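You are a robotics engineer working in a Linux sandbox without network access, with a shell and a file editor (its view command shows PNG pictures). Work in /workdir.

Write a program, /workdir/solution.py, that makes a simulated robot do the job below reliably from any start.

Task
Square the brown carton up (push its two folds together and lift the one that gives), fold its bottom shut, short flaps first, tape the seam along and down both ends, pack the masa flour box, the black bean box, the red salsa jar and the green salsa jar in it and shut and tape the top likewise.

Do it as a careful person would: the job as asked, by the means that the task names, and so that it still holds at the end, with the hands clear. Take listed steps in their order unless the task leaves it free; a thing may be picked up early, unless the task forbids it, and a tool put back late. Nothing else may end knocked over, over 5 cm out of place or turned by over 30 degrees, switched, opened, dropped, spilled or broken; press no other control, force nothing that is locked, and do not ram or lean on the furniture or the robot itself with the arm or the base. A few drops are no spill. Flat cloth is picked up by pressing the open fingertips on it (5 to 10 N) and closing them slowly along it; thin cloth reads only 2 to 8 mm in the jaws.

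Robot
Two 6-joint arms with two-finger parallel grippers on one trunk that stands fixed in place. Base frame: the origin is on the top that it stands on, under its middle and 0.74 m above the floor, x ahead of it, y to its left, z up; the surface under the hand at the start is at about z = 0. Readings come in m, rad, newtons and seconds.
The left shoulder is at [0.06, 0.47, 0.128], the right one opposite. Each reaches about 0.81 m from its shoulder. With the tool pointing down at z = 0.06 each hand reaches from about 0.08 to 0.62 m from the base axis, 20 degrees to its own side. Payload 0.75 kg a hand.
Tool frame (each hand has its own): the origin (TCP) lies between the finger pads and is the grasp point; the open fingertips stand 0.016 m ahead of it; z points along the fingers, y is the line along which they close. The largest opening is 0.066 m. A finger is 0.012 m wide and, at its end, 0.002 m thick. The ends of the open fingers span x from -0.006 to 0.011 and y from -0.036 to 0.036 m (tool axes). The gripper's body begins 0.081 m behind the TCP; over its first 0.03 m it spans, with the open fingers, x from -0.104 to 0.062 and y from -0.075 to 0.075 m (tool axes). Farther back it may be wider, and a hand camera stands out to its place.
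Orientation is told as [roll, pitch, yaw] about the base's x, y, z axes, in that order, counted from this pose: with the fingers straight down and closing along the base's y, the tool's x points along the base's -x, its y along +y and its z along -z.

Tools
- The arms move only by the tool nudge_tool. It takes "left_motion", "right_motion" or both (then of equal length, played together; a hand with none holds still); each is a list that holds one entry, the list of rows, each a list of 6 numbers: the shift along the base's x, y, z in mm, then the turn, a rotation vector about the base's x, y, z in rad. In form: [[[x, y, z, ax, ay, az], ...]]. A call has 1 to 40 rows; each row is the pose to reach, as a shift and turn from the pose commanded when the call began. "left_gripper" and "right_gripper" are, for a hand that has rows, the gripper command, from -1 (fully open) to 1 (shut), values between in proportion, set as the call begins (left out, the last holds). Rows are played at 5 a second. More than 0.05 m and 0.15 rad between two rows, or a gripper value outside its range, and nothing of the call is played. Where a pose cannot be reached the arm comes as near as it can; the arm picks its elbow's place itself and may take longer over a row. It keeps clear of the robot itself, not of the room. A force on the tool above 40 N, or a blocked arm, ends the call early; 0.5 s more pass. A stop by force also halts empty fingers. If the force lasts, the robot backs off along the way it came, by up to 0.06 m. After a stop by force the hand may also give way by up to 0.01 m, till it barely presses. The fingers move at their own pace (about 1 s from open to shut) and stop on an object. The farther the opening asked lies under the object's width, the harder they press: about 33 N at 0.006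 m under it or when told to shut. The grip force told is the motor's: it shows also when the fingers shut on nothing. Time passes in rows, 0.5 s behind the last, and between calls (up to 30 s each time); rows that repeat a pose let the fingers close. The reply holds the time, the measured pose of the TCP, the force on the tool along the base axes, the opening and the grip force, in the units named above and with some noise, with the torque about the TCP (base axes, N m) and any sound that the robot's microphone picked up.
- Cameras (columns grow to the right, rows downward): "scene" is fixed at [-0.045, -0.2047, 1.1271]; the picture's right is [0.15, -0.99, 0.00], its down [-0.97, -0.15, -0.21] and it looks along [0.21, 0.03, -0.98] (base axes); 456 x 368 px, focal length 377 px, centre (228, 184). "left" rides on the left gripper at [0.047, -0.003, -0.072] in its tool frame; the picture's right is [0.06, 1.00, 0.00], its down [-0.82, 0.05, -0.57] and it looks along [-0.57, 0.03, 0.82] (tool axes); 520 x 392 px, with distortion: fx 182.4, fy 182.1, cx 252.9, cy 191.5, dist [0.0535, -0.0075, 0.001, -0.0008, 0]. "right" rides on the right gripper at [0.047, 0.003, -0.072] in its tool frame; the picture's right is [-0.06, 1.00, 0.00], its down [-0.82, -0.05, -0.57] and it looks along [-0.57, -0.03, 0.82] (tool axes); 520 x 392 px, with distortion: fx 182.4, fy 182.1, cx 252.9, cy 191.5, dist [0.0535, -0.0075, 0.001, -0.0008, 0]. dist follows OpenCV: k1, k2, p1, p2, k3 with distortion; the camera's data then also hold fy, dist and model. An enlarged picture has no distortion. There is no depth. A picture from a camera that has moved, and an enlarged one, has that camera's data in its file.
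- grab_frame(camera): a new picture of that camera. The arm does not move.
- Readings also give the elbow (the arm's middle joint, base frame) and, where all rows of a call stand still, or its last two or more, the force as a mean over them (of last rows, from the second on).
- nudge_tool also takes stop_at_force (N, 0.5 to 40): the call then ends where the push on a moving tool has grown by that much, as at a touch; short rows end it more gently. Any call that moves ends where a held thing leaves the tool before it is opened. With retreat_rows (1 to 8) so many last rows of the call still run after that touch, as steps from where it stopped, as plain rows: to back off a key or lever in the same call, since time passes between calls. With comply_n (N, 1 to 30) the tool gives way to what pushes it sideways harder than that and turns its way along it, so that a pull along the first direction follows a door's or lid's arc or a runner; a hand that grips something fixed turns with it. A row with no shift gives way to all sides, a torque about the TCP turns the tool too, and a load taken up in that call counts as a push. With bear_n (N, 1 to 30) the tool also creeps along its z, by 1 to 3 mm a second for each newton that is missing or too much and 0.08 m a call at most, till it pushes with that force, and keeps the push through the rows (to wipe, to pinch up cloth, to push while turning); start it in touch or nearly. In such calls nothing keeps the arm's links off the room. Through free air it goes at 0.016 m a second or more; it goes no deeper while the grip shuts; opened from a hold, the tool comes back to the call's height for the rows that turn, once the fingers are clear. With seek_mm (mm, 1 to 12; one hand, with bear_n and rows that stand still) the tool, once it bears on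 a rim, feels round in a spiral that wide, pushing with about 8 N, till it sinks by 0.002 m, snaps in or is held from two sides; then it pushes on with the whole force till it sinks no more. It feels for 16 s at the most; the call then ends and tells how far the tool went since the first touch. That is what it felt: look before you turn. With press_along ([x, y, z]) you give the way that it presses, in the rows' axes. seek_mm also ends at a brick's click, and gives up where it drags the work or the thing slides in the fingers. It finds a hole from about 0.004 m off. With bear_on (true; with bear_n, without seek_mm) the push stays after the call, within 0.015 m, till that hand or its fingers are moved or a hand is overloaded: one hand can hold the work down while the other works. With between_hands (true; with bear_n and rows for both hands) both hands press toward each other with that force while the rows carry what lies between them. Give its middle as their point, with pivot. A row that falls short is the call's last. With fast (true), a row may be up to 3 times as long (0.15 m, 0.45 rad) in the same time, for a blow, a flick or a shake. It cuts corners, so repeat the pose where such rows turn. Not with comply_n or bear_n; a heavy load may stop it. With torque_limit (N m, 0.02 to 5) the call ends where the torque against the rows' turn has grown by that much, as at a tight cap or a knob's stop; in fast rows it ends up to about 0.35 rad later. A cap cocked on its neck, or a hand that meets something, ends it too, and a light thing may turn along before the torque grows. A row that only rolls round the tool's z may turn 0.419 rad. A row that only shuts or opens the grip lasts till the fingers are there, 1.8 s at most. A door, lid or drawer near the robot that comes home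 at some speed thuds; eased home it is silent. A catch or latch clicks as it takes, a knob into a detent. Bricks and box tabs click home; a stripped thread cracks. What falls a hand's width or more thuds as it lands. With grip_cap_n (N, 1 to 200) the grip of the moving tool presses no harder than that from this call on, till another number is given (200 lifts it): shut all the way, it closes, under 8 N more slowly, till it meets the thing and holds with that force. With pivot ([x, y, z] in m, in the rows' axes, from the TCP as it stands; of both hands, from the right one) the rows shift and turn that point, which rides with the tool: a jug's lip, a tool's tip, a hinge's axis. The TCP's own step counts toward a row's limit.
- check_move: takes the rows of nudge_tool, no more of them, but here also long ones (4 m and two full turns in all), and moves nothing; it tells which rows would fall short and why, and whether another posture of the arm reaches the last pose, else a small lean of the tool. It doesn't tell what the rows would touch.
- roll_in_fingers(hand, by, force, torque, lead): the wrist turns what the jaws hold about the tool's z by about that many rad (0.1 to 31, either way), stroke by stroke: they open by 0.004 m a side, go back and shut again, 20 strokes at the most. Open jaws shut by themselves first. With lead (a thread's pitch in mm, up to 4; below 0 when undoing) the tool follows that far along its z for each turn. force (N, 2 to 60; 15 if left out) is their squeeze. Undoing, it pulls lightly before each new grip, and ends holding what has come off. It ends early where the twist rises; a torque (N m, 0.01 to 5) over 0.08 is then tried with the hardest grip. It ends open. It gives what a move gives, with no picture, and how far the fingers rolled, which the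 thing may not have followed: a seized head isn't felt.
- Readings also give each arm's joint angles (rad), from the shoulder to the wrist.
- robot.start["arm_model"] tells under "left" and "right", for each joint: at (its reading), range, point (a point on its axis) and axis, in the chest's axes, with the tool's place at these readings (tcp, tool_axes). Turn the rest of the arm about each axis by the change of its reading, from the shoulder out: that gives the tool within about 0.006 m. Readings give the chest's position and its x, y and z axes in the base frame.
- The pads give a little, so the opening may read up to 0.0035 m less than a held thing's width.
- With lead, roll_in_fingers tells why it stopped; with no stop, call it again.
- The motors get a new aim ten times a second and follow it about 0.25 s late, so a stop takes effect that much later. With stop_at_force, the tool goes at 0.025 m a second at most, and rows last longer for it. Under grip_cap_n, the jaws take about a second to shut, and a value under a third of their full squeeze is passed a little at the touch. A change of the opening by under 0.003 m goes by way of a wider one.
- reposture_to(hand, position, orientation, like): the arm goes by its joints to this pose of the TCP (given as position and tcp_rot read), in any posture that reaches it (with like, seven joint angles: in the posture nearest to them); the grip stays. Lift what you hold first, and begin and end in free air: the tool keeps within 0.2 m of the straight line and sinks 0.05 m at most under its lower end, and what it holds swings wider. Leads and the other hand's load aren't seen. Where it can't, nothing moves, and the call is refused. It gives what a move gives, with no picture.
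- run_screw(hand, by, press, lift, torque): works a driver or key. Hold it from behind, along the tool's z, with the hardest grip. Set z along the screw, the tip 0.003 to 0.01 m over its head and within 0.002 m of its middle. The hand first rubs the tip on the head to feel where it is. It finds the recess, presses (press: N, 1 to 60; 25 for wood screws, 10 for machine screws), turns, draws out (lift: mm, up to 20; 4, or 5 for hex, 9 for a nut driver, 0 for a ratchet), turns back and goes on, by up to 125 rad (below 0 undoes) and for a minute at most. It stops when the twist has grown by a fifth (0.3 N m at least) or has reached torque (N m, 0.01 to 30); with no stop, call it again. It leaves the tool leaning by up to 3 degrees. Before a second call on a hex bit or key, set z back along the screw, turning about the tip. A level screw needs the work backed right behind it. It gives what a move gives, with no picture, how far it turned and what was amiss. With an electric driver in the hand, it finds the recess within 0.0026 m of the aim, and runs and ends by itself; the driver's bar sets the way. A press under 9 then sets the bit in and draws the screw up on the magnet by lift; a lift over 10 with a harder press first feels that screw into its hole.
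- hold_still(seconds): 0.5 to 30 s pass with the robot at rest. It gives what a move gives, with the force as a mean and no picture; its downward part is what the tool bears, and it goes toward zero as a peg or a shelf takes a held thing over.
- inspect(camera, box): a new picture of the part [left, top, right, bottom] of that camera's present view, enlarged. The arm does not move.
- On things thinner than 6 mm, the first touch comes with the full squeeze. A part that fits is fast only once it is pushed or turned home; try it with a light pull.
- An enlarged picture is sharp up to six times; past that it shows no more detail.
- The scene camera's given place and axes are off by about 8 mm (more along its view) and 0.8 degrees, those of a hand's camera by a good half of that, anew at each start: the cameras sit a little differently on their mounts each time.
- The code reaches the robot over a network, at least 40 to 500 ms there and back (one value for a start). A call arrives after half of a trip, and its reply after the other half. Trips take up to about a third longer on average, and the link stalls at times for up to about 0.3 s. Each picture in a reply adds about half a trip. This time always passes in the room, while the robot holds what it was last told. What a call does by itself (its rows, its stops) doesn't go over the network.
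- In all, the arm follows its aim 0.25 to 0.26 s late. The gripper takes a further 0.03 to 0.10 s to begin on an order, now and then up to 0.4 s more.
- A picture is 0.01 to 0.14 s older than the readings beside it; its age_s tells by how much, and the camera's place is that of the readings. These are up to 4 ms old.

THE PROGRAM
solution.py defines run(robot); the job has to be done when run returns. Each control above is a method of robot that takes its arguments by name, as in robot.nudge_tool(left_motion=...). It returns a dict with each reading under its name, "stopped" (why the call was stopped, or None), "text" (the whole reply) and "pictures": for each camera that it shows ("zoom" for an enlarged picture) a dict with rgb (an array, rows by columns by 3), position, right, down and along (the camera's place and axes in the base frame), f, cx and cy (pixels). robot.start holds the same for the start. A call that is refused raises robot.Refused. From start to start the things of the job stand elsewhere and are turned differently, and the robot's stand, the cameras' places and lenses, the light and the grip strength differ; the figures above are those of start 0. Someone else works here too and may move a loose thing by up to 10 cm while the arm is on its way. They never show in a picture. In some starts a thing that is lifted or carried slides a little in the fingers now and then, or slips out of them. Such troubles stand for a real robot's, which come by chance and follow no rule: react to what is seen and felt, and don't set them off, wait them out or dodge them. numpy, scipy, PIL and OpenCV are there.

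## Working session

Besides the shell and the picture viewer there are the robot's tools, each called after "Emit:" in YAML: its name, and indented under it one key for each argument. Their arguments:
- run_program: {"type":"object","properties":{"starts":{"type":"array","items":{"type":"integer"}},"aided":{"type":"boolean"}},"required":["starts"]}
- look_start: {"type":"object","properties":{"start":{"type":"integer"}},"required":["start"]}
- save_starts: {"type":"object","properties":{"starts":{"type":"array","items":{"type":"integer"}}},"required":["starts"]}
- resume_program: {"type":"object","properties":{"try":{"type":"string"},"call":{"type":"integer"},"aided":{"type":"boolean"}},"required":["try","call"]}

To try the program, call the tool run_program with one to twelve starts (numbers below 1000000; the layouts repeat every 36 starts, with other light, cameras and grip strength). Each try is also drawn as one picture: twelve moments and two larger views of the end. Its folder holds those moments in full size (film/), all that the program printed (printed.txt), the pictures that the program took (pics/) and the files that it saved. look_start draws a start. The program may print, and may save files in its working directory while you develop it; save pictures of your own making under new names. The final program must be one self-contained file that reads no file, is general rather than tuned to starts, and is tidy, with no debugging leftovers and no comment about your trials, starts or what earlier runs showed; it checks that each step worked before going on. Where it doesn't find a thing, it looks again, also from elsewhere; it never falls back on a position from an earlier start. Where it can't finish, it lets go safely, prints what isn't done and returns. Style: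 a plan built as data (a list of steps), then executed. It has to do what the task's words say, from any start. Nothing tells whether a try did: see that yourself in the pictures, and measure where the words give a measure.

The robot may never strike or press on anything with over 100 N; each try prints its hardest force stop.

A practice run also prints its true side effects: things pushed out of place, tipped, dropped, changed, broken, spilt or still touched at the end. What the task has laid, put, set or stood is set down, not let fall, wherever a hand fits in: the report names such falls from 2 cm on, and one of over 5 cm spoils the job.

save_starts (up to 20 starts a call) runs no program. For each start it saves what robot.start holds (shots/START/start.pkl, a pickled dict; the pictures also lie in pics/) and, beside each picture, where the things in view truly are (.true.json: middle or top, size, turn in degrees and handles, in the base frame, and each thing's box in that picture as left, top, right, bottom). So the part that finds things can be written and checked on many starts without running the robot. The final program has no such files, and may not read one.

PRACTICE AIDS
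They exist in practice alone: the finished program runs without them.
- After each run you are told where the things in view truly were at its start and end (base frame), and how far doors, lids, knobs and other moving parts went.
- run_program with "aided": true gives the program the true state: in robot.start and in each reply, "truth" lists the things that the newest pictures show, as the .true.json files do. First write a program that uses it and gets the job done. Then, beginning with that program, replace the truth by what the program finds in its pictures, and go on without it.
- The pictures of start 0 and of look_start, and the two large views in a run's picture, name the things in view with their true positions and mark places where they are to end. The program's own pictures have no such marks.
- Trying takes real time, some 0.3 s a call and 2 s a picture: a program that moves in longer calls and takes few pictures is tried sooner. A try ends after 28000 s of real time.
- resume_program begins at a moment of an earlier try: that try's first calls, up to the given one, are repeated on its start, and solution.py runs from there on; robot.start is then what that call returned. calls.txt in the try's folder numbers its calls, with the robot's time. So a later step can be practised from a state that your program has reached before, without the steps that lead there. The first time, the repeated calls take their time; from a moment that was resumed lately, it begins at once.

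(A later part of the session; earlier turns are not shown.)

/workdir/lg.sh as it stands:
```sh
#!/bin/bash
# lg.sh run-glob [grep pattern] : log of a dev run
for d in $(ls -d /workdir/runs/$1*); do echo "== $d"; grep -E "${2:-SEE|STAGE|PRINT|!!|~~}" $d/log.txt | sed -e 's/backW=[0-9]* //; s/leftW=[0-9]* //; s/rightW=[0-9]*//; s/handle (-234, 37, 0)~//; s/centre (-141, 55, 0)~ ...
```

View /workdir/tmp/m.png

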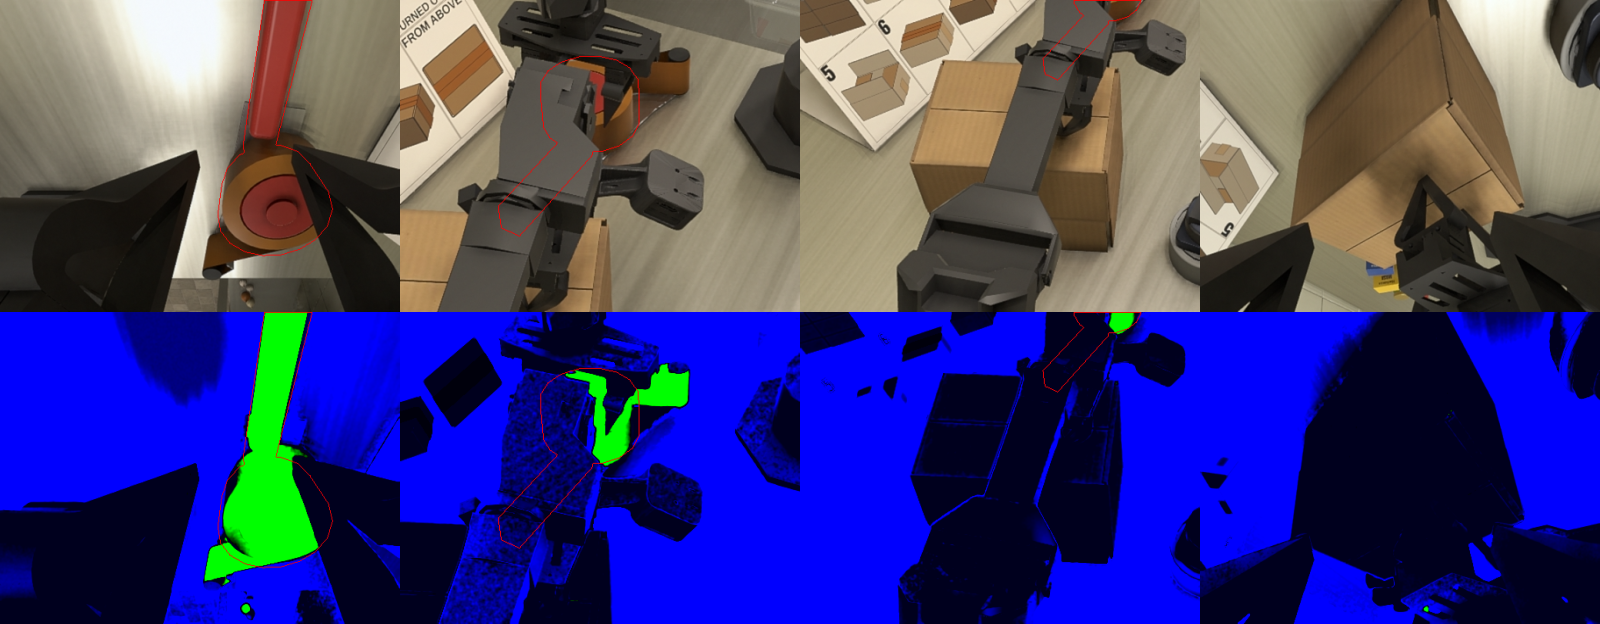

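```bash
cd /workdir && cat dev/cam.py; cat dry.py; cat ed.py; ./lg.sh 079_start6 'STAGE|PRINT|out of|force|blocked|left the' 200 | head -50
```

```text
# ---- Pictures ----

class Camera:
    """A picture with its lens and its place (columns of T: right, down, along)."""

    def __init__(self, pic, T=None):
        self.rgb = pic.get('rgb')
        self.K = np.array([[pic['f'], 0, pic['cx']], [0, pic.get('fy', pic['f']), pic['cy']], [0, 0, 1]])
        self.dist = np.array(pic.get('dist', np.zeros(5)), float)
        R = Rot.from_matrix(np.column_stack([pic['right'], pic['down'], pic['along']])).as_matrix()
        self.told = pose(pic['position'], R)
        self.T = self.told if T is None else T

    def project(self, points, T=None):
        p = at(inv(self.T if T is None else T), points)
        x, y = np.moveaxis(p[..., :2] / np.maximum(p[..., 2:], 1e-3), -1, 0)
        k1, k2, p1, p2, _ = self.dist
        r = np.minimum(x * x + y * y, 4.0)
        s = 1 + k1 * r + k2 * r * r
        u = x * s + 2 * p1 * x * y + p2 * (r + 2 * x * x)
        v = y * s + p1 * (r + 2 * y * y) + 2 * p2 * x * y
        return np.stack([self.K[0, 0] * u + self.K[0, 2], self.K[1, 1] * v + self.K[1, 2]], -1) - 0.5

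    def local_rays(self, px):
        px = np.asarray(px, float) + 0.5
        n = cv2.undistortPointsIter(px.reshape(-1, 1, 2), self.K, self.dist, None, None, (3, 30, 1e-6)).reshape(px.shape)
        d = np.concatenate([n, np.ones(px.shape[:-1] + (1,))], -1)
        return d / np.linalg.norm(d, axis=-1, keepdims=True)

    def rays(self, px):
        return self.local_rays(px) @ self.T[:3, :3].T
#!/usr/bin/env python3
"""dry.py [layouts...]: kinematic dry run with ideal motion and true perception; reports reach and clearance."""
import sys, os, pickle, numpy as np, json, glob, traceback, collections, re
os.makedirs('/workdir/tmp/dry', exist_ok=True); os.chdir('/workdir/tmp/dry')
src = ''.join(open('/workdir/dev/' + f).read() for f in open('/workdir/dev/parts.txt').read().split() + ['dbg.py'])
src = src.replace("raise Trouble('the short flaps are not shut')", 'pass')
open('/workdir/tmp/dry_src', 'w').write(src)
exec(compile(src, '/workdir/tmp/dry_src', 'exec'))
def start_truth(i):
    out = {}
    for f in glob.glob(f'/workdir/shots/{i}/pics/*.true.json'):
        for t in json.load(open(f))['things']: out[t['name'].replace('brown carton ', '')] = t
    return out
EV, SEEN = [], {}
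def log(*a):
    if '~~' in a[0] or a[0] == 'PRINT': EV.append((STAGE[0],) + a)
STAGE = [0]
def call(self, name, **args):
    COUNT[0] += 1
    for a in self.arms.values():
        a.raw = a.goal - a.offset; a.told = fk(a.side, a.raw)
    CLOCK[0] += 0.9 + 0.2 * len((args.get('left_motion') or args.get('right_motion') or [[0] * 5])[0])
    return {'text': 'rip snap', 'stopped': None}
Rig.call = call
Rig.look = lambda *a: None
Arm.pressing = lambda self, T, *a: T
check_held = check_gun = lambda *a: None
JIT = float(os.environ.get('JIT', 0))
def find_goods(job, views):
    for n in GOODS:
        if n not in job.places: job.note_good(n, vec(*T0[n]['centre'][:2], rad(T0[n]['yaw'])))
    return True
def find_gun(job, views):
    g = T0['red tape gun']; R = rz(rad(g['yaw']))
    job.note_gun(pose(vec(*g['centre'][:2], 0.03) + R @ vec(0.141, -0.055, 0), R)); return True
def find_blank(job, views):
    if job.blank is None:
        k = [k for k in ('back wall', 'back top flap', 'back bottom flap') if k in T0][0]; w = T0[k]
        ax = -np.array(w['axis']) if k == 'back wall' else np.cross(w['axis'], Z) * (1 if 'top' in k else -1)
        x = vec(*(np.array(w['centre']) + 0.075 * np.cross(Z, ax) + ax * {'back wall': 0, 'back top flap': -0.089}.get(k, 0.089))[:2], bearing(ax))
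    else: x = job.blank + JIT * RNG.uniform(-1, 1, 3) * (0.01, 0.015, 0.17) - JIT * vec(0, 0, 0.15)
    job.blank = x; job.note('carton', flat(x), blank_shape(x), flat(x), (0.126, 0.181, 0.011, 0)); return True
def find_tube(job, views, guess):
    job.note_tube(guess + (JIT * RNG.uniform(-1, 1, 4) * (0.015, 0.03, 0.1, 0) if guess is job.tube else 0)); return True
def see_carton(job, watchers=None):
    job.carton_views(job.pieces['carton'], job.arms.values() if watchers is None else watchers)
    if watchers is None:
        x = ground(job.carton); x[:2] = SPOT[:2]; x[2] = SPOT[2] if 0 < x[2] < 0.8 else x[2]
        job.note_carton(flat(x + JIT * RNG.uniform(-1, 1, 3) * (0.0099, 0.0119, 0.06), job.carton[2, 3]), job.flaps.values())
def see_packed(job, n, foot): job.packed.append(n); return True
Job.find_goods, Job.find_gun, Job.find_blank, Job.find_tube, Job.see_carton, Job.see_packed = find_goods, find_gun, find_blank, find_tube, see_carton, see_packed
Job.still_there = Job.see_good = Job.see_gun = lambda *a: True
def sgg(job, known=None):
    job.gun_grip = gun_grip_at(JIT * RNG.uniform(-1, 1, 4) * (0.005, 0.003, 0.04, 0.02) - (0, 0, float(os.environ.get('SWING', 0)), 0)); job.right.load = np.c_[at(inv(job.gun_grip), GUN_BALLS[:, :3]), GUN_BALLS[:, 3]]
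Job.see_gun_grip = sgg
if 'SPOT' in os.environ: SPOT[:] = eval(os.environ['SPOT']); SPOT[2] = rad(SPOT[2])
def leaflet(job):
    t = T0['carton leaflet']; n = rz(rad(t['yaw'])) @ vec(0, -np.cos(0.6), np.sin(0.6))
    sheet = sheet_pose(np.array(t['centre']), n) @ pose((0, 0, 0.03))
    job.boxes['leaflet'] = (sheet, vec(0.215, 0.16, 0.03, 0))
def locate_sheet(*a): return None
class Stop(Exception): pass
def adjust(*a): raise Stop
class Robot:
    class Refused(Exception): pass
for i in [int(a) for a in sys.argv[1:]] or range(18):
    T0 = start_truth(i); RNG = np.random.default_rng(i + int(os.environ.get('SEED', 0)))
    robot = Robot(); robot.start = pickle.load(open('/workdir/shots/%d/start.pkl' % i, 'rb'))
    job = Job(robot); del EV[:]; COUNT[0] = CLOCK[0] = 0; times = []
    for k, (what, steps, needed) in enumerate(PLAN):
        job.right.squeeze = float(os.environ.get('SQUEEZE', 22))
        if not needed(job): continue
        STAGE[0] = k; times.append(round(CLOCK[0]))
        try:
            for step, *args in steps:
                (Job.see_carton if step.__name__ == 'wrapped' else step)(job, *args)
        except Stop: leaflet(job)
        except Trouble as e:
            EV.append((k, 'TROUBLE', str(e), np.round(ground(job.carton), 3).tolist() if job.carton is not None else '', [(f.name, f.line[:60]) for f in traceback.extract_tb(e.__traceback__)[1:3]])); break
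    worst = {}
    for e in EV:
        if '~~' in e[1]:
            for n, w in e[4].items():
                if n in GOODS and e[2].split('/')[-2] in ('pick', 'carry') or n == 'table' and w > -30 and e[0] < 4 or n in ('gun', 'handle') and ('raise_gun' in e[2] or 'put_gun' in e[2]): continue
                key = (e[0], e[2].split('/')[-2] + '/' + e[2].split('/')[-1][:4], e[3][0], n); worst[key] = (max if n == 'JUMP' else min)(worst.get(key, w), w)
    print(i, 'calls', COUNT[0], 'time', round(CLOCK[0]), ' '.join('%d:%s:%s:%s=%s' % (*k, v) for k, v in worst.items() if SEEN.get(k) != v), *[e for e in EV if e[1] == 'TROUBLE'])
    SEEN.update(worst)
print(times)
def sub(f, a, b):
    s = open('/workdir/dev/'+f).read()
    assert s.count(a) == 1, (f, s.count(a), a)
    open('/workdir/dev/'+f,'w').write(s.replace(a, b))
def between(f, a, b, new):
    s = open('/workdir/dev/'+f).read()
    i = s.index(a); j = s.index(b, i) if b else len(s)
    open('/workdir/dev/'+f,'w').write(s[:i] + new + s[j:])
== /workdir/runs/079_start6
[0 0s] STAGE 0 calibrate the arms and cameras cpu 0 squeeze 0.1
[40 73s] STAGE 1 find the things cpu 16 squeeze 0.0
[49 99s] STAGE 2 clear the table cpu 19 squeeze 0.1
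[122 237s] PRINT Could not clear the table: the black bean box is not between the fingers.
[166 323s] STAGE 3 square the carton up cpu 29 squeeze 0.0
[219 434s] STAGE 4 stand the carton on its top cpu 34 squeeze 0.1
[234 475s] STAGE 5 crease the short bottom flaps cpu 35 squeeze 0.1
[245 505s] STAGE 6 shut the bottom cpu 37 squeeze 0.1
[293 628s] STAGE 7 tape the bottom cpu 43 squeeze 0.0
[367 759s] PRINT Could not tape the bottom: the tape does not stick.
[449 924s] STAGE 8 put the tape gun back cpu 55 squeeze 32.9
[457 941s] STAGE 9 bring an end without tape to the front cpu 55 squeeze 0.0
[490 1032s] STAGE 10 tape the other end of the bottom cpu 61 squeeze 0.0
[540 1132s] STAGE 11 put the tape gun back cpu 67 squeeze 33.0
[548 1149s] STAGE 12 turn the carton over cpu 67 squeeze 0.1
[564 1192s] STAGE 13 open the top cpu 69 squeeze 0.1
[608 1297s] STAGE 14 pack the masa flour box cpu 74 squeeze 0.1
[625 1334s] STAGE 15 pack the black bean box cpu 75 squeeze 0.1
[642 1367s] STAGE 16 pack the red salsa jar cpu 75 squeeze 0.0
[658 1399s] STAGE 17 pack the green salsa jar cpu 76 squeeze 0.0
[674 1430s] STAGE 18 shut the top cpu 76 squeeze 0.1
[708 1514s] STAGE 19 tape the top cpu 81 squeeze 0.0
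[721 1541s] PRINT Could not tape the top: the right arm cannot reach [0.351 0.133 0.281].
[812 1721s] STAGE 20 put the tape gun back cpu 88 squeeze 32.9
[820 1738s] STAGE 21 bring an end without tape to the front cpu 88 squeeze 0.1
[857 1826s] STAGE 22 tape the other end of the top cpu 93 squeeze 0.2
[893 1905s] STAGE 23 put the tape gun back cpu 97 squeeze 33.1
[901 1922s] STAGE 24 take the hands clear cpu 97 squeeze 0.1
```

```bash
cd /workdir && ./lg.sh 079_start6 '^\[(11[0-9]|12[0-9]|13[0-2]) ' 210;  ./lg.sh 079_start6 '^\[(30[0-9]|3[1-6][0-9]) ' 200 | cut -d' ' -f1,3- | sed -e 's/see_gun_grip None//; s/cpu [0-9.]*//'
```

```text
== /workdir/runs/079_start6
[110 216s] clear_table/carry/travel R [0.221,0.02,0.064] err [0.9,0.1,-1.2] F [-4.5,-12.1,-2.3] gap 39.4
[111 217s] clear_table/carry/move R [0.221,0.021,0.045] err [1.2,1.1,0.4] F [1.8,2.5,8.9] gap 39.4
[112 218s] carry/release/grip R [0.221,0.02,0.042] err [0.7,-0.1,-3.3] F [2.0,3.9,2.3] gap 65.9
[113 220s] clear_table/carry/move R [0.22,0.019,0.121] err [0.2,-1.5,1.1] F [0.9,0.1,-3.8] gap 65.9
[114 220s] SEE see_good True [0.98] cpu 0.1 black [0.219,0.021,1.249] err [3.5,-6.9] -1.4
[115 225s] clear_table/travel R [0.219,-0.411,0.258] err [-1.1,0.3,0.4] F [3.1,2.7,3.4] gap 65.9
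[116 228s] carry/pick/travel L [0.217,0.02,0.122] err [-2.7,-0.8,1.7] F [-3.3,9.3,-1.9] gap 66.0
[117 228s] SEE see_good True [0.97] cpu 0.1 black [0.223,0.024,1.236] err [6.8,-4.1] -2.2
[118 230s] carry/pick/move L [0.224,0.023,0.092] err [1.2,-0.9,1.6] F [-0.3,-2.3,2.3] gap 66.0
[119 232s] carry/pick/settle L [0.224,0.024,0.091] err [1.5,-0.3,1.3] F [4.3,-8.8,-1.8] gap 66.0
[120 233s] carry/pick/settle L [0.221,0.024,0.091] err [-1.4,-0.2,0.5] F [4.7,-11.6,-0.4] gap 66.0
[121 234s] carry/pick/move L [0.22,0.026,0.044] err [-3.0,2.1,-1.2] F [0.8,-0.9,3.3] gap 66.0
[122 237s] carry/pick/grip L [0.22,0.027,0.041] err [-3.3,2.8,-3.8] F [1.7,-2.4,0.9] gap 0.0
[122 237s] PRINT Could not clear the table: the black bean box is not between the fingers.
[123 238s] back_off/lay_down/anchor R [0.217,-0.412,0.257] err [-0.4,-0.4,0.4] F [3.9,-0.8,3.5] gap 65.9
[124 239s] back_off/lay_down/anchor L [0.219,0.027,0.041] err [-0.4,0.6,0.3] F [0.6,-2.2,-1.2] gap 0.0
[125 240s] back_off/let_go/anchor R [0.217,-0.412,0.257] err [-0.3,-0.1,0.5] F [3.6,0.2,3.9] gap 65.9
[126 242s] let_go/release/grip R [0.217,-0.413,0.257] err [-0.4,-0.3,0.3] F [3.4,-1.0,3.5] gap 65.9
[127 243s] back_off/let_go/move R [0.21,-0.415,0.316] err [-0.4,-0.7,0.0] F [-2.1,-2.0,-5.4] gap 65.9
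[128 244s] back_off/let_go/anchor L [0.218,0.027,0.041] err [-0.7,0.5,-0.1] F [4.1,-9.6,-2.5] gap 0.0
[128 244s] ~~ let_go/release/grip left {'black bean box': -23}
[129 247s] let_go/release/grip L [0.217,0.028,0.042] err [-1.8,0.6,0.5] F [4.6,-10.1,-2.2] gap 65.5
[129 247s] ~~ back_off/let_go/move left {'black bean box': -23}
[130 249s] back_off/let_go/move L [0.218,0.026,0.101] err [-1.2,-0.7,-0.1] F [0.2,0.0,-4.1] gap 65.5
[131 250s] back_off/rest/travel R [0.218,-0.413,0.259] err [-1.1,-1.1,1.4] F [2.3,3.3,4.2] gap 65.9
[132 254s] back_off/rest/travel L [0.256,0.351,0.272] err [1.8,0.5,1.7] F [4.3,-1.6,2.9] gap 65.5
==
[300 raise_gun/move R [0.255,-0.469,0.026] err [0.3,-0.0,-0.5] F [1.1,-1.3,3.0] gap 50.1
[301 raise_gun/grip R [0.254,-0.468,0.025] err [-0.7,0.2,-1.5] F [-0.6,-0.2,2.7] gap 21.9
[302 SEE  [0.92]  grip [-175.3,37.0,-5.5] alpha 90.0 twist 0.0 TRUE [-236.5,43.3,-0.9] [-143.0,57.5,-0.9]
[303 raise_gun/move R [0.272,-0.582,0.185] err [-0.1,0.3,-0.7] F [-3.3,6.6,-6.0] gap 22.1
[304 raise_gun/move R [0.331,-0.09,0.324] err [-1.9,2.6,-1.5] F [-7.8,-4.9,-5.5] gap 22.1
[305 SEE  [0.95]  grip [-165.8,37.0,-6.2] alpha 86.8 twist -3.1 TRUE [-219.0,39.3,-12.3] [-124.2,51.8,-14.2]
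[306 tape_far_end/guide/move R [0.366,0.01,0.374] err [-5.5,-0.2,-0.4] F [-9.1,-7.5,-5.1] gap 22.1
[307 SEE  [0.96]  grip [-165.9,37.0,-6.0] alpha 88.4 twist -2.6 TRUE [-218.6,37.2,-13.5] [-123.7,49.6,-15.7]
[308 tape_far_end/guide/move R [0.403,0.07,0.288] err [-4.0,2.5,-3.9] F [-13.1,-10.5,-5.3] gap 22.1
[309 tape_far_end/settle R [0.407,0.069,0.289] err [-0.1,1.4,-2.8] F [-11.8,-10.2,-5.4] gap 22.1
[310 tape_far_end/dab/move R [0.402,0.067,0.289] err [0.1,1.3,-2.9] F [-12.5,-10.3,-4.2] gap 22.2
[311 SEE  [0.97]  grip [-166.4,37.0,-6.1] alpha 88.6 twist -3.3 TRUE [-216.4,37.8,-13.5] [-122.5,50.5,-15.0]
[312 tape_far_end/dab/move R [0.405,0.066,0.295] err [2.5,-0.2,-1.4] F [-12.6,-11.2,-5.6] gap 22.2
[313 SEE  [0.98]  grip [-168.7,37.0,-6.4] alpha 89.3 twist -3.4 TRUE [-216.4,36.5,-14.8] [-122.9,50.0,-16.3]
[314 tape_far_end/dab/move R [0.409,0.06,0.29] err [3.8,0.4,0.0] F [-12.4,-9.9,-4.5] gap 21.8
[315 SEE  [0.97]  grip [-169.7,37.0,-6.6] alpha 90.0 twist -3.4 TRUE [-216.7,36.2,-15.0] [-122.1,49.5,-16.6]
[316 tape_far_end/dab/move R [0.405,0.072,0.295] err [4.6,-0.8,-0.5] F [-12.8,-11.0,-6.0] gap 21.8
[317 SEE  [0.98]  grip [-171.3,37.0,-6.9] alpha 90.7 twist -3.6 TRUE [-215.9,36.5,-14.1] [-121.0,48.7,-16.6]
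[318 SEE  [0.98]  grip [-171.3,37.0,-6.9] alpha 90.7 twist -3.6 TRUE [-215.9,36.5,-14.1] [-121.0,48.7,-16.6]
[319 tape_far_end/guide/move R [0.367,0.053,0.375] err [-1.2,1.1,-0.2] F [13.1,10.8,-1.4] gap 21.8
[320 SEE  [0.98]  grip [-171.3,37.0,-6.8] alpha 90.5 twist -3.3 TRUE [-215.9,35.1,-13.5] [-121.9,47.8,-15.5]
[321 tape_seam/guide/move R [0.337,0.072,0.381] err [-0.2,-0.5,5.6] F [1.6,0.4,-7.7] gap 21.8
[322 lay/dab/move R [0.336,0.071,0.383] err [-1.1,-1.3,10.5] F [-1.2,-1.6,-7.5] gap 21.8
[323 SEE  [0.96]  grip [-172.0,37.0,-6.9] alpha 91.8 twist -2.7 TRUE [-219.2,34.7,-13.9] [-125.1,47.8,-16.4]
[324 lay/dab/move R [0.331,0.071,0.381] err [-2.1,0.3,7.2] F [7.9,8.2,-5.1] gap 21.8
[325 SEE  [0.96]  grip [-171.2,37.0,-6.9] alpha 92.6 twist -2.5 TRUE [-218.0,34.6,-14.2] [-123.8,47.4,-15.7]
[326 lay/dab/move R [0.34,0.065,0.385] err [-3.1,-1.8,12.1] F [-4.5,-4.7,-9.0] gap 21.8 !! ['heard: rip']
[327 lay/dab/move R [0.327,0.068,0.379] err [0.2,-0.8,7.5] F [-1.5,-2.2,-9.5] gap 21.8 !! ['heard: rip']
[328 lay/dab/move R [0.319,0.063,0.376] err [1.9,-1.3,5.6] F [3.1,2.5,-6.7] gap 21.8 !! ['heard: rip']
[329 lay/dab/move R [0.303,0.06,0.374] err [-2.9,-0.6,5.0] F [-1.9,-1.7,-8.8] gap 21.8 !! ['heard: rip']
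[330 lay/dab/move R [0.295,0.057,0.371] err [-1.3,0.2,4.4] F [1.5,0.7,-9.3] gap 21.9 !! ['heard: rip']
[331 tape_seam/leave_seam/move L [0.177,-0.003,0.204] err [2.0,1.1,0.9] F [-1.8,1.7,-4.6] gap 65.7
[332 tape_seam/leave_seam/move L [0.139,0.175,0.274] err [0.2,-0.0,1.8] F [2.7,-5.3,3.3] gap 65.7
[333 SEE  [0.95]  grip [-171.6,37.0,-7.1] alpha 93.0 twist -2.0 TRUE [-218.4,34.9,-13.2] [-124.1,47.5,-14.6]
[334 lay/dab/move R [0.272,0.047,0.374] err [-0.7,-0.7,5.1] F [1.1,-0.2,-8.7] gap 22.0 !! ['heard: rip']
[335 lay/dab/move R [0.241,0.033,0.378] err [-0.7,-2.9,5.8] F [-0.3,-0.9,-9.3] gap 22.0
[336 SEE  [0.95]  grip [-171.9,37.0,-8.4] alpha 94.6 twist -2.5 TRUE [-219.9,35.4,-13.3] [-125.1,46.0,-14.1]
[337 lay/dab/move R [0.239,0.035,0.378] err [1.5,-1.0,4.7] F [1.5,2.0,-7.5] gap 22.0 !! ['heard: rip']
[338 lay/dab/move R [0.211,0.025,0.38] err [0.5,-0.9,5.7] F [4.0,3.7,-6.3] gap 22.0
[339 SEE  [0.96]  grip [-175.7,37.0,-7.1] alpha 96.5 twist -1.7 TRUE [-224.4,34.4,-11.1] [-129.8,47.1,-11.8]
[340 lay/dab/move R [0.206,0.024,0.38] err [-1.4,1.3,1.8] F [2.9,1.7,-9.3] gap 22.0 !! ['heard: rip']
[341 lay/dab/move R [0.179,0.011,0.381] err [-0.3,-0.6,2.2] F [2.1,0.3,-9.6] gap 22.0
[342 SEE  [0.94]  grip [-174.3,37.0,-7.3] alpha 98.6 twist -2.2 TRUE [-225.1,33.3,-9.9] [-130.2,46.9,-11.5]
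[343 lay/dab/move R [0.174,0.011,0.38] err [-1.8,-0.2,3.2] F [0.9,-0.3,-9.3] gap 22.0 !! ['heard: rip']
[344 lay/dab/move R [0.149,0.001,0.38] err [0.2,0.6,3.5] F [1.4,-0.2,-8.7] gap 22.0
[345 SEE  [0.94]  grip [-172.3,37.0,-8.0] alpha 100.7 twist -2.6 TRUE [-222.4,33.8,-8.8] [-128.3,47.3,-12.0]
[346 lay/dab/move R [0.145,-0.001,0.38] err [-0.6,-0.7,6.0] F [1.6,-0.7,-8.6] gap 22.0
[347 SEE  [0.93]  grip [-169.9,37.0,-8.6] alpha 101.5 twist -2.8 TRUE [-219.4,34.0,-8.8] [-125.5,46.5,-12.6]
[348 lay/dab/move R [0.156,-0.005,0.38] err [-0.1,-2.5,8.3] F [-0.1,-0.2,-7.9] gap 22.0
[349 SEE  [0.94]  grip [-167.5,37.0,-9.3] alpha 102.8 twist -2.6 TRUE [-216.6,34.6,-8.7] [-122.9,47.3,-14.9]
[350 lay/dab/move R [0.148,0.008,0.38] err [0.3,-2.1,10.9] F [0.6,1.6,-4.4] gap 22.0
[351 SEE  [0.95]  grip [-167.5,37.0,-9.3] alpha 102.9 twist -2.6 TRUE [-216.5,34.4,-8.9] [-122.6,46.3,-15.0]
[352 lay/dab/move R [0.12,-0.009,0.378] err [0.1,-0.8,10.4] F [1.4,0.0,-4.9] gap 22.0
[353 SEE  [0.95]  grip [-167.5,37.0,-9.3] alpha 102.9 twist -2.6 TRUE [-217.5,34.4,-7.5] [-123.0,46.6,-13.6]
[354 lay/dab/move R [0.117,-0.012,0.378] err [1.6,-1.8,10.5] F [-0.3,-2.6,-5.3] gap 22.0
[355 SEE  [0.93]  grip [-167.5,37.0,-9.3] alpha 102.7 twist -2.8 TRUE [-217.6,33.7,-8.1] [-123.1,46.2,-14.3]
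[356 lay/dab/move R [0.125,-0.015,0.378] err [-1.0,-2.0,10.4] F [-0.3,-0.1,-5.8] gap 22.0
[357 SEE  [0.94]  grip [-167.4,37.0,-9.3] alpha 102.7 twist -2.7 TRUE [-217.4,34.1,-8.0] [-122.7,47.1,-14.5]
[358 lay/dab/move R [0.117,-0.005,0.378] err [-0.0,-3.5,10.6] F [1.3,-0.3,-6.5] gap 22.0
[359 SEE  [0.94]  grip [-167.4,37.0,-9.4] alpha 102.8 twist -2.8 TRUE [-217.2,34.1,-8.5] [-122.7,46.7,-14.8]
[360 lay/dab/move R [0.088,-0.023,0.373] err [-0.8,-3.4,9.8] F [1.1,0.0,-6.3] gap 22.0
[361 SEE  [0.93]  grip [-167.2,37.0,-9.6] alpha 102.5 twist -3.2 TRUE [-217.1,34.1,-7.2] [-123.2,46.7,-13.9]
[362 lay/dab/move R [0.084,-0.024,0.373] err [-1.3,-2.9,10.2] F [-0.8,-0.3,-5.8] gap 22.0
[363 SEE  [0.94]  grip [-167.4,37.0,-9.4] alpha 102.2 twist -3.7 TRUE [-217.5,35.4,-6.6] [-123.3,46.8,-13.0]
[364 lay/dab/move R [0.096,-0.027,0.374] err [0.4,-1.5,10.0] F [-0.9,0.9,-5.5] gap 22.0
[365 SEE  [0.94]  grip [-167.4,37.0,-9.5] alpha 102.2 twist -3.7 TRUE [-217.6,34.7,-7.1] [-123.4,46.5,-14.0]
[366 lay/dab/move R [0.087,-0.014,0.374] err [0.4,-0.4,10.5] F [0.7,-0.5,-6.8] gap 22.0
[367 SEE  [0.94]  grip [-167.5,37.0,-9.5] alpha 102.2 twist -3.7 TRUE [-218.2,34.6,-7.2] [-123.4,46.1,-13.6]
[367 PRINT Could not tape the bottom: the tape does not stick.
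[368 back_off/lay_down/anchor R [0.086,-0.014,0.374] err [-0.6,-0.3,0.7] F [0.8,1.4,-8.7] gap 22.0
[369 lay_down/put_gun_back/travel R [0.332,-0.086,0.316] err [1.2,1.8,-1.0] F [-1.0,1.4,-1.3] gap 22.0 !! ['heard: snap']
```

```bash
cd /workdir && for s in 6 12 17; do ./lg.sh 079_start$s 'see_gun_grip' 200 | cut -d' ' -f1,6,9- | awk 'NR<=4 || NR%9==0' | head -14; done; ./lg.sh 079_start6 '^\[(13[3-9]|14[0-5]) .*SEE' 300; grep -n . runs/079_start6*/calls.txt | sed -n '300,306p' | cut -c1-80
```

```text
==
[302 [0.92] grip [-175.3,37.0,-5.5] alpha 90.0 twist 0.0 TRUE [-236.5,43.3,-0.9] [-143.0,57.5,-0.9]
[305 [0.95] grip [-165.8,37.0,-6.2] alpha 86.8 twist -3.1 TRUE [-219.0,39.3,-12.3] [-124.2,51.8,-14.2]
[307 [0.96] grip [-165.9,37.0,-6.0] alpha 88.4 twist -2.6 TRUE [-218.6,37.2,-13.5] [-123.7,49.6,-15.7]
[318 [0.98] grip [-171.3,37.0,-6.9] alpha 90.7 twist -3.6 TRUE [-215.9,36.5,-14.1] [-121.0,48.7,-16.6]
[347 [0.93] grip [-169.9,37.0,-8.6] alpha 101.5 twist -2.8 TRUE [-219.4,34.0,-8.8] [-125.5,46.5,-12.6]
[365 [0.94] grip [-167.4,37.0,-9.5] alpha 102.2 twist -3.7 TRUE [-217.6,34.7,-7.1] [-123.4,46.5,-14.0]
[436 [0.95] grip [-180.9,37.0,-3.5] alpha 89.6 twist -1.8 TRUE [-239.9,36.6,-1.5] [-145.7,49.9,-4.1]
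[514 [0.94] grip [-171.1,37.0,-5.0] alpha 90.6 twist -2.4 TRUE [-224.7,33.6,-8.5] [-130.7,47.7,-9.4]
[534 [0.94] grip [-172.2,37.0,-4.9] alpha 95.4 twist -0.1 TRUE [-225.9,36.2,-6.9] [-131.8,50.7,-7.8]
[773 [0.95] grip [-168.7,37.0,-5.2] alpha 88.3 twist -2.6 TRUE [-221.9,37.8,-15.7] [-127.5,49.0,-15.2]
[799 [0.9] grip [-170.7,37.0,-4.0] alpha 94.0 twist -1.9 TRUE [-226.5,36.1,-7.5] [-132.9,48.5,-9.2]
[895 [0.93] grip [-169.7,37.0,-6.4] alpha 92.1 twist -0.7 TRUE [-223.1,37.2,-12.7] [-129.1,51.4,-14.2]
==
[355 [0.95] grip [-176.6,37.0,-5.0] alpha 90.0 twist 0.0 TRUE [-231.6,35.1,-0.7] [-137.7,54.0,-1.2]
[358 [0.95] grip [-175.9,37.0,-4.8] alpha 86.3 twist 0.7 TRUE [-231.1,36.9,4.4] [-138.3,54.8,2.4]
[360 [0.99] grip [-176.0,37.0,-4.6] alpha 86.1 twist 0.9 TRUE [-231.6,37.0,5.0] [-139.0,55.7,2.9]
[389 [0.96] grip [-176.4,37.0,-4.9] alpha 92.2 twist 1.2 TRUE [-231.3,37.4,2.9] [-138.1,55.6,1.8]
==
[259 [0.95] grip [-174.7,37.0,-4.4] alpha 90.0 twist 0.0 TRUE [-229.9,35.1,-1.0] [-136.4,53.4,-1.0]
[262 [0.96] grip [-176.2,37.0,-4.3] alpha 81.6 twist -0.2 TRUE [-231.2,33.1,-3.7] [-138.3,51.4,-4.0]
[264 [0.99] grip [-176.3,37.0,-4.3] alpha 81.6 twist 0.2 TRUE [-231.6,32.7,-4.3] [-139.1,50.2,-4.1]
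[300 [0.98] grip [-172.9,37.0,-4.7] alpha 88.0 twist 0.7 TRUE [-230.0,32.4,-3.9] [-137.0,50.1,-4.1]
[528 [0.95] grip [-173.1,37.0,-5.1] alpha 81.4 twist -0.1 TRUE [-230.5,32.9,-3.7] [-137.0,51.4,-4.2]
[631 [0.97] grip [-183.8,37.0,-3.6] alpha 79.1 twist 1.3 TRUE [-240.9,36.9,-2.2] [-147.3,54.3,-2.1]
== /workdir/runs/079_start6
[135 257s] SEE see_good False [0.96,0.94] cpu 0.3 black [0.223,0.024,1.236] err [43.8,-73.1] -2.2
[140 269s] SEE find_goods False [0.95,0.95,1.0,1.0,1.0,1.0,1.0,1.0] cpu 0.7 masa [0.439,0.449,-0.066] err [16.1,-6.9] -0.8; black [0.184,0.095,1.249] err [5.3,-2.3] -1.5; red s [0.398,0.642,2.028] err [17.5,-4.4] 0.0; green [0.438,0.549,3.002] err [14.1,-5.8] 0.0
[143 275s] SEE find_goods False [0.94,0.94,1.0,1.0,0.82,0.82,0.99] cpu 0.8 masa [0.438,0.449,-0.012] err [15.4,-7.2] 2.3; black [0.183,0.095,1.25] err [3.9,-2.2] -1.4; red s [0.398,0.642,2.028] err [17.5,-4.4] 0.0; green [0.438,0.549,3.002] err [14.1,-5.8] 0.0
300:300 642.8 s nudge_tool
301:301 644.9 s nudge_tool
302:302 645.3 s inspect
303:303 649.0 s nudge_tool
304:304 653.6 s nudge_tool
305:305 654.0 s inspect
306:306 656.8 s nudge_tool
```

```bash
cd /workdir && ./lg.sh 079_start6 'SEE (see_good|see_gun |see_carton|find_gun|find_blank|see_packed)' 170 | cut -d' ' -f1,4- | sed -e 's/cpu [0-9.]*//; s/back.*//' | head -60; cat dev/calib.py
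```

```text
==
[49 find_gun True [0.95,0.76]  [0.239,-0.648,-1.439] err at grip [3.5,-3.1,0.0] -1.4
[49 find_blank True [0.98]  [0.035,-0.348,-0.099] TRUE [0.04,-0.342,-0.09]
[51 see_good True [1.0]  red s [0.156,0.072,0.174] err [7.9,-0.6] 0.0
[62 see_good True [0.99]  red s [0.398,0.642,2.028] err [17.5,-4.4] 0.0
[64 see_good True [0.99]  green [0.02,-0.11,0.079] err [4.8,-0.7] 0.0
[75 see_good True [1.0]  green [0.438,0.549,3.002] err [14.1,-5.8] 0.0
[78 see_good True [0.98]  masa [0.25,-0.192,1.316] err [0.3,-7.5] -0.6
[88 see_good True [0.97]  masa [0.219,0.022,1.261] err [4.9,-6.8] 0.2
[91 see_good True [0.97]  masa [0.222,0.025,1.246] err [7.7,-4.0] -0.6
[102 see_good True [0.98]  masa [0.438,0.45,3.07] err [14.8,-5.8] -1.1
[105 see_good True [0.98]  black [0.304,-0.286,-0.09] err [-1.0,-5.5] -1.2
[114 see_good True [0.98]  black [0.219,0.021,1.249] err [3.5,-6.9] -1.4
[117 see_good True [0.97]  black [0.223,0.024,1.236] err [6.8,-4.1] -2.2
[135 see_good False [0.96,0.94]  black [0.223,0.024,1.236] err [43.8,-73.1] -2.2
[157 see_good True [0.97]  black [0.188,0.093,1.253] err [8.6,-3.7] -1.2
[166 see_good True [0.97]  black [0.422,0.352,2.801] err [12.5,-6.0] -2.5
[167 find_blank True [0.94]  [0.036,-0.343,-0.105] TRUE [0.04,-0.342,-0.09]
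[176 find_blank True [0.98]  [0.149,-0.141,-0.24] TRUE [0.148,-0.138,-0.223]
[188 find_blank True [0.99]  [0.202,0.018,-0.183] TRUE [0.197,0.022,-0.17]
[201 find_blank True [0.98]  [0.216,0.062,-0.053] TRUE [0.209,0.065,-0.03]
[241 see_carton None [0.98]  [228.6,17.9] 79.5 flaps [-1,1,1,-1] TRUE [222.0,20.5,127.0,80.3] 
[250 see_carton None [0.98]  [231.4,17.9] 79.7 flaps [53,52,2,-1] TRUE [225.0,22.5,127.0,80.8] leftB=50 rightB=50 
[264 see_carton None [0.98]  [230.1,11.4] 20.4 flaps [49,51,1,0] TRUE [224.5,16.0,127.0,20.9] leftB=50 rightB=50 
[287 see_carton None [0.98]  [230.4,18.6] 20.8 flaps [89,87,53,47] TRUE [224.5,22.0,127.0,21.4] 
[293 see_carton None [0.98]  [229.6,18.4] 20.9 flaps [91,91,93,93] TRUE [224.5,22.5,126.0,21.7] 
[296 see_gun True [0.77,0.8]  [0.245,-0.647,-1.414] err at grip [2.6,-1.6,0.0] 1.0
[376 see_gun True [0.79,0.77]  [0.229,-0.66,-1.528] err at grip [2.4,-1.1,0.0] 0.5
[390 see_carton None [0.98]  [229.5,19.6] 20.8 flaps [91,91,93,93] TRUE [223.5,23.5,127.0,21.7] 
[395 see_carton None [0.98]  [230.4,18.5] 20.8 flaps [91,90,90,89] TRUE [224.0,22.5,126.0,21.8] 
[398 see_gun True [0.75,0.81]  [0.231,-0.661,-1.518] err at grip [2.8,-1.0,0.0] 1.0
[449 see_carton None [0.98]  [233.8,22.6] 18.4 flaps [90,90,90,93] TRUE [226.5,25.5,127.0,20.0] 
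[457 see_gun True [0.76,0.78]  [0.238,-0.652,-1.448] err at grip [2.3,-0.9,0.0] 0.0
[462 see_carton None [0.98]  [232.9,21.4] -161.1 flaps [91,90,92,90] TRUE [226.5,25.5,127.0,20.0] 
[476 see_carton None [0.98]  [230.5,12.8] 111.8 flaps [92,90,93,90] TRUE [224.0,16.5,127.0,-66.9] 
[490 see_carton None [0.98]  [229.4,13.6] 20.7 flaps [93,92,92,92] TRUE [223.5,18.5,127.0,21.7] 
[495 see_carton None [0.98]  [229.6,14.1] 20.9 flaps [93,92,89,93] TRUE [223.5,18.5,127.0,21.7] 
[501 see_gun True [0.76,0.79]  [0.238,-0.653,-1.446] err at grip [2.7,-0.9,0.0] 0.1
[540 see_carton None [0.98]  [234.7,14.4] 21.0 flaps [90,91,89,93] TRUE [228.0,18.0,127.0,22.0] 
[548 see_gun True [0.79,0.79]  [0.243,-0.654,-1.42] err at grip [1.9,-1.9,0.0] 0.6
[553 see_carton None [0.98]  [234.2,13.6] 21.0 flaps [92,91,90,93] TRUE [228.0,18.0,127.0,22.0] 
[573 see_carton None [0.99]  [236.9,18.1] 17.1 flaps [2,1,5,-1] TRUE [230.5,22.0,53.0,18.0] 
[587 see_carton None [0.99]  [229.5,13.8] 26.1 flaps [1,1,3,-1] TRUE [223.0,18.5,53.0,27.0] 
[608 see_carton None [0.96]  [226.7,19.0] 25.5 flaps [-18,-18,-44,-40] TRUE [220.5,21.5,53.0,26.4] 
[611 see_good True [0.99]  masa [0.437,0.45,3.066] err [14.4,-5.7] -1.4
[625 see_packed True [1.0]  masa flour box true off [-0.5,2.4,0.0] tilt 0
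[628 see_good True [0.98]  black [0.421,0.352,2.809] err [12.5,-5.9] -2.0
[642 see_packed True [1.0]  black bean box true off [-3.8,7.8,0.0] tilt 0
[645 see_good True [0.99]  red s [0.398,0.642,0.244] err [17.8,-4.2] 0.0
[658 see_packed True [0.98]  red salsa jar true off [-4.2,1.7,-0.5] tilt 0
[661 see_good True [0.99]  green [0.439,0.549,0.159] err [14.8,-5.6] 0.0
[674 see_packed True [0.95]  green salsa jar true off [-5.6,5.8,-0.5] tilt 0
[679 see_carton None [0.93]  [226.0,19.5] 25.6 flaps [-19,-18,-44,-40] TRUE [220.5,22.5,53.0,26.4] 
[702 see_carton None [0.98]  [224.2,23.5] 28.7 flaps [87,87,54,55] TRUE [218.0,27.5,52.0,29.4] 
[708 see_carton None [0.97]  [225.0,23.2] 28.9 flaps [90,90,93,93] TRUE [218.0,27.0,52.0,29.7] 
[711 see_gun True [0.77,0.8]  [0.244,-0.653,-1.418] err at grip [1.7,-1.6,0.0] 0.7
[730 see_gun True [0.68,0.79]  [0.239,-0.655,-1.452] err at grip [2.8,-0.4,0.0] 0.8
[744 see_carton None [0.97]  [224.3,23.3] 28.8 flaps [92,92,76,93] TRUE [218.0,27.0,52.0,29.7] 
[751 see_carton None [0.97]  [223.6,22.2] 28.9 flaps [90,90,93,93] TRUE [218.0,27.0,52.0,29.7] 
[755 see_gun True [0.76,0.8]  [0.239,-0.654,-1.449] err at grip [2.0,-1.1,0.0] 1.0


# ---- Calibration on the leaflet ----

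def sheet_map(camera, sheet, size, scale):
    """For each cell of a grid on the plane `sheet`, the pixel that shows it."""
    u, v = np.meshgrid(np.arange(size[0]), np.arange(size[1]))
    grid = np.stack([(u - size[0] / 2) / scale, (v - size[1] / 2) / scale, u * 0], -1)
    return camera.project(at(sheet, grid)).astype(np.float32)


def flatten_on(camera, px):
    return cv2.cvtColor(cv2.remap(camera.rgb, px[..., 0], px[..., 1], cv2.INTER_CUBIC), cv2.COLOR_RGB2GRAY)


def match_sheets(a, b):
    """The homography between two flattened views, with the matches that bear it out."""
    sift = cv2.SIFT_create(contrastThreshold=0.02)
    (ka, da), (kb, db) = (sift.detectAndCompute(cv2.normalize(g, None, 0, 255, cv2.NORM_MINMAX), None) for g in (a, b))
    if min(len(ka), len(kb)) < 10:
        return None
    pairs = [m for m, n in cv2.BFMatcher().knnMatch(da, db, k=2) if m.distance < 0.82 * n.distance]
    if len(pairs) < 10:
        return None
    pa, pb = np.float32([ka[m.queryIdx].pt for m in pairs]), np.float32([kb[m.trainIdx].pt for m in pairs])
    H, good = cv2.findHomography(pa, pb, cv2.RANSAC, 3)
    if H is None or good.sum() < 10 or not 0.3 < np.linalg.det(H[:2, :2]) < 3:
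        return None
    return H, pa[good[:, 0] > 0], pb[good[:, 0] > 0]


def sample(field, points):
    points = np.asarray(points, np.float32)
    return np.stack([map_coordinates(field[..., k], points.T[::-1], order=1) for k in range(field.shape[-1])], -1)


def triangulate(cameras, pixels):
    A, b = 0, 0
    for camera, px in zip(cameras, pixels):
        d = camera.rays(px)
        across = np.eye(3) - d[..., :, None] * d[..., None, :]
        A, b = A + across, b + across @ camera.T[:3, 3]
    return np.linalg.solve(A, b[..., None])[..., 0]


def sheet_pose(middle, normal):
    right = unit(np.cross(Z, normal))
    return pose(middle, np.column_stack([right, np.cross(-normal, right), -normal]))


def locate_sheet(scene, views, guess):
    """The leaflet's plane, from what the scene camera and the hand views see of it."""
    maps = [sheet_map(c, guess, (900, 640), 1000) for c in [scene] + views]
    flats = [flatten_on(c, m) for c, m in zip([scene] + views, maps)]
    middles, normals = [], []
    for view, px, flat in zip(views, maps[1:], flats[1:]):
        found = match_sheets(flats[0], flat)
        if found and len(found[1]) >= 15:
            P = triangulate((scene, view), (sample(maps[0], found[1]), sample(px, found[2])))
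            normal = np.linalg.svd(P - P.mean(0), full_matrices=False)[2][2]
            normals.append(normal * np.sign(normal[2]))
            middles.append(P)
    if not middles:
        return None
    return sheet_pose(np.percentile(np.vstack(middles), [3, 97], axis=0).mean(0), unit(np.median(normals, 0)))


def follow(model, image, marks, half, reach, least):
    """Which of the model's marks are found in the image within some reach, and where, to a fraction of a pixel."""
    ids, places, wide = [], [], half + reach
    image = np.pad(image, wide)
    for j, (u, v) in enumerate(marks):
        s = cv2.matchTemplate(image[v:v + 2 * wide + 1, u:u + 2 * wide + 1],
                              model[v - half:v + half + 1, u - half:u + half + 1], cv2.TM_CCOEFF_NORMED)
        b, a = np.unravel_index(s.argmax(), s.shape)
        if s.max() > least and 0 < min(a, b) and max(a, b) < 2 * reach:
            da, db = ((p[0] - p[2]) / 2 / (p[0] - 2 * p[1] + p[2] - 1e-9) for p in (s[b, a - 1:a + 2], s[b - 1:b + 2, a]))
            ids.append(j)
            places.append((u + a - reach + da, v + b - reach + db))
    return ids, np.float32(places)


def track_sheet(scene, views, sheet):
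    """Marks of the leaflet: their scene pixels and, for each view, which of them it shows and where."""
    def smooth(camera, px):
        return cv2.GaussianBlur(flatten_on(camera, px).astype(np.float32), (0, 0), 1.8)

    size = (700, 540)
    base = sheet_map(scene, sheet, size, 1300)
    model = smooth(scene, base)
    marks = cv2.goodFeaturesToTrack(model[50:-50, 50:-50], 170, 0.03, 17)[:, 0].astype(int) + 50
    seen = []
    for view in views:
        px = sheet_map(view, sheet, size, 1300)
        for half, reach, least in ((26, 80, 0.7), (20, 14, 0.8), (16, 5, 0.87)):
            ids, places = follow(model, smooth(view, px), marks, half, reach, least)
            H, good = cv2.findHomography(np.float32(marks[ids]), places, cv2.RANSAC, 2 + reach / 20) if len(ids) >= 15 else (None, None)
            if H is None or good.sum() < 30 - reach / 5:
                seen.append(None)
                break
            good = good[:, 0] > 0
            found = np.array(ids)[good], sample(px, places[good])
            px = cv2.warpPerspective(px, H, size, flags=cv2.INTER_LINEAR | cv2.WARP_INVERSE_MAP, borderValue=(-9, -9))
        else:
            seen.append(found)
    return base[marks[:, 1], marks[:, 0]], seen


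def adjust(rig, scene, shots, sheet):
    """Fits the joints' zero errors and the cameras' mounts to the views of the leaflet; returns its marks' places."""
    spread = np.r_[[0.008] * 3, [0.01] * 3, 1, 1, 1, np.tile(np.r_[[0.03] * 6, [0.003] * 3, [0.005] * 3], 2)]
    first, x = {'left': 9, 'right': 21}, np.zeros(33)

    def frames(x):
        return rig.scene.T @ twist(x[:6]), sheet @ twist(vec(0, 0, x[6], x[7], x[8], 0))

    def places(x):
        S, L = frames(x)
        d = rays @ S[:3, :3].T
        return S[:3, 3] + d * ((L[:3, 3] - S[:3, 3]) @ L[:3, 2] / (d @ L[:3, 2]))[:, None]

    def eye(x, arm, raw, view):
        k, mount = first[arm.side], rig.mounts[arm.side]
        return fk(arm.side, raw + x[k:k + 6]) @ mount @ twist(x[k + 6:k + 12]) @ inv(fk(arm.side, raw) @ mount) @ view.told

    def errors(x):
        P = places(x)
        return [(view.project(P[ids], eye(x, arm, raw, view)) - px).ravel() * 182 / view.K[0, 0] for arm, raw, view, ids, px in used]

    def misfit(x):
        return np.concatenate([e * 5.6 / np.sqrt(len(e)) for e in errors(x)] + [x / spread * 0.08])

    # The second round finds more marks, since it knows better where to look for them.
    for least in (3, 5):
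        scene.T, plane = frames(x)
        for shot in shots:
            shot[2].T = eye(x, *shot)
        marks, seen = track_sheet(scene, [view for _, _, view in shots], plane)
        rays, used = scene.local_rays(marks), [shot + s for shot, s in zip(shots, seen) if s]
        for _ in shots:
            if min(sum(u[0] is arm for u in used) for arm in rig.arms.values()) < least:
                raise Trouble('the leaflet was not seen well enough to calibrate on')
            x = least_squares(misfit, x, loss='soft_l1', f_scale=0.2, x_scale=spread.clip(0, 0.03), max_nfev=25).x
            rms = [np.sqrt(np.mean(e * e)) for e in errors(x)]
            if max(rms) < 0.8:
                break
            del used[np.argmax(rms)]
    times = np.bincount(np.concatenate([u[3] for u in used]), minlength=len(marks))
    found = places(x)[times >= 3]
    rig.scene.T = frames(x)[0]
    for side, k in first.items():
        arm = rig.arms[side]
        arm.offset, arm.lens = x[k:k + 6], twist(x[k + 6:k + 12])
        arm.goal = arm.goal + arm.offset
    return found


# Where the hand stands, how it is rolled about its line of sight, and how far that line lies off the camera's axis.
VIEWS = {
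    'right': [((0.24, -0.30, 0.30), 0.0, -0.35), ((0.24, -0.42, 0.17), 0.5, 0.40), ((0.30, -0.20, 0.24), -0.4, 0.40),
              ((0.32, -0.09, 0.16), 0.5, 0.35), ((0.20, -0.10, 0.17), -0.5, -0.30), ((0.19, -0.22, 0.15), 0.1, 0.30),
              ((0.20, -0.38, 0.26), -0.3, -0.25)],
    'left': [((0.30, 0.18, 0.24), 0.0, -0.30), ((0.28, 0.02, 0.17), 0.4, -0.30), ((0.17, 0.12, 0.16), -0.4, -0.35),
             ((0.34, 0.26, 0.18), 0.5, -0.35), ((0.33, 0.10, 0.16), 0.0, 0.35), ((0.26, -0.06, 0.19), -0.5, 0.30),
             ((0.25, 0.01, 0.27), 0.5, 0.35)]}


def sighting(sight, roll, off):
    """Tool axes for which a line of sight lies this far above the middle of the hand camera's picture."""
    return aim(sight, rot(unit(sight), roll) @ -Z) @ ry(0.607 - off)


def calibrate(job):
    """Learns the true poses of the hands and the cameras by looking at the leaflet from many postures."""
    sheet, shots = sheet_pose(vec(0.54, -0.28, 0.13), unit(vec(-2, 0, 1))), []
    job.boxes['leaflet'] = (pose((0.68, -0.28, 0.04), ry(0.55)), vec(0.23, 0.31, 0.3, 0))
    job.boxes['unseen things'] = (pose((0.3, -0.15, 0)), vec(0.4, 0.45, 0.078, 0))
    job.rest()
    scene = job.look('scene', at(sheet, corners(0, vec(0.32, 0.22, 0.04))))
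    for arm in (job.right, job.left):
        for i, (point, roll, off) in enumerate(VIEWS[arm.side]):
            q = ik(arm.side, pose(point, sighting(sheet[:3, 3] - point - 0.06 * Z, roll, off)))
            if margin(q) > 0.08:
                job.travel(arm, q)
                shots.append((arm, arm.raw, job.look(arm.side, at(sheet, corners(0, vec(0.27, 0.19, 0))))))
            if arm is job.right and i in (2, 6):
                found = locate_sheet(scene, [view for _, _, view in shots], sheet)
                sheet = sheet if found is None else found
        job.rest()
    marks = adjust(job, job.look('scene', at(sheet, corners(0, vec(0.24, 0.18, 0)))), shots, sheet)
    normal = np.linalg.svd(marks - marks.mean(0))[2][2]
    sheet = sheet_pose(marks.mean(0), normal * np.sign(normal[2]))
    across = at(inv(sheet), marks)[:, 0]
    sheet = sheet @ pose(((across.min() + across.max()) / 2, (0.133 - sheet[2, 3]) / sheet[2, 1], 0.03))
    job.boxes['leaflet'] = (sheet, vec(0.215, 0.16, 0.03, 0))
    job.pieces['leaflet'] = np.array([at(sheet, corners((x, y, -0.03), vec(0.07, 0.08, 0))) for x in (-0.14, 0, 0.14) for y in (-0.08, 0.08)])
```

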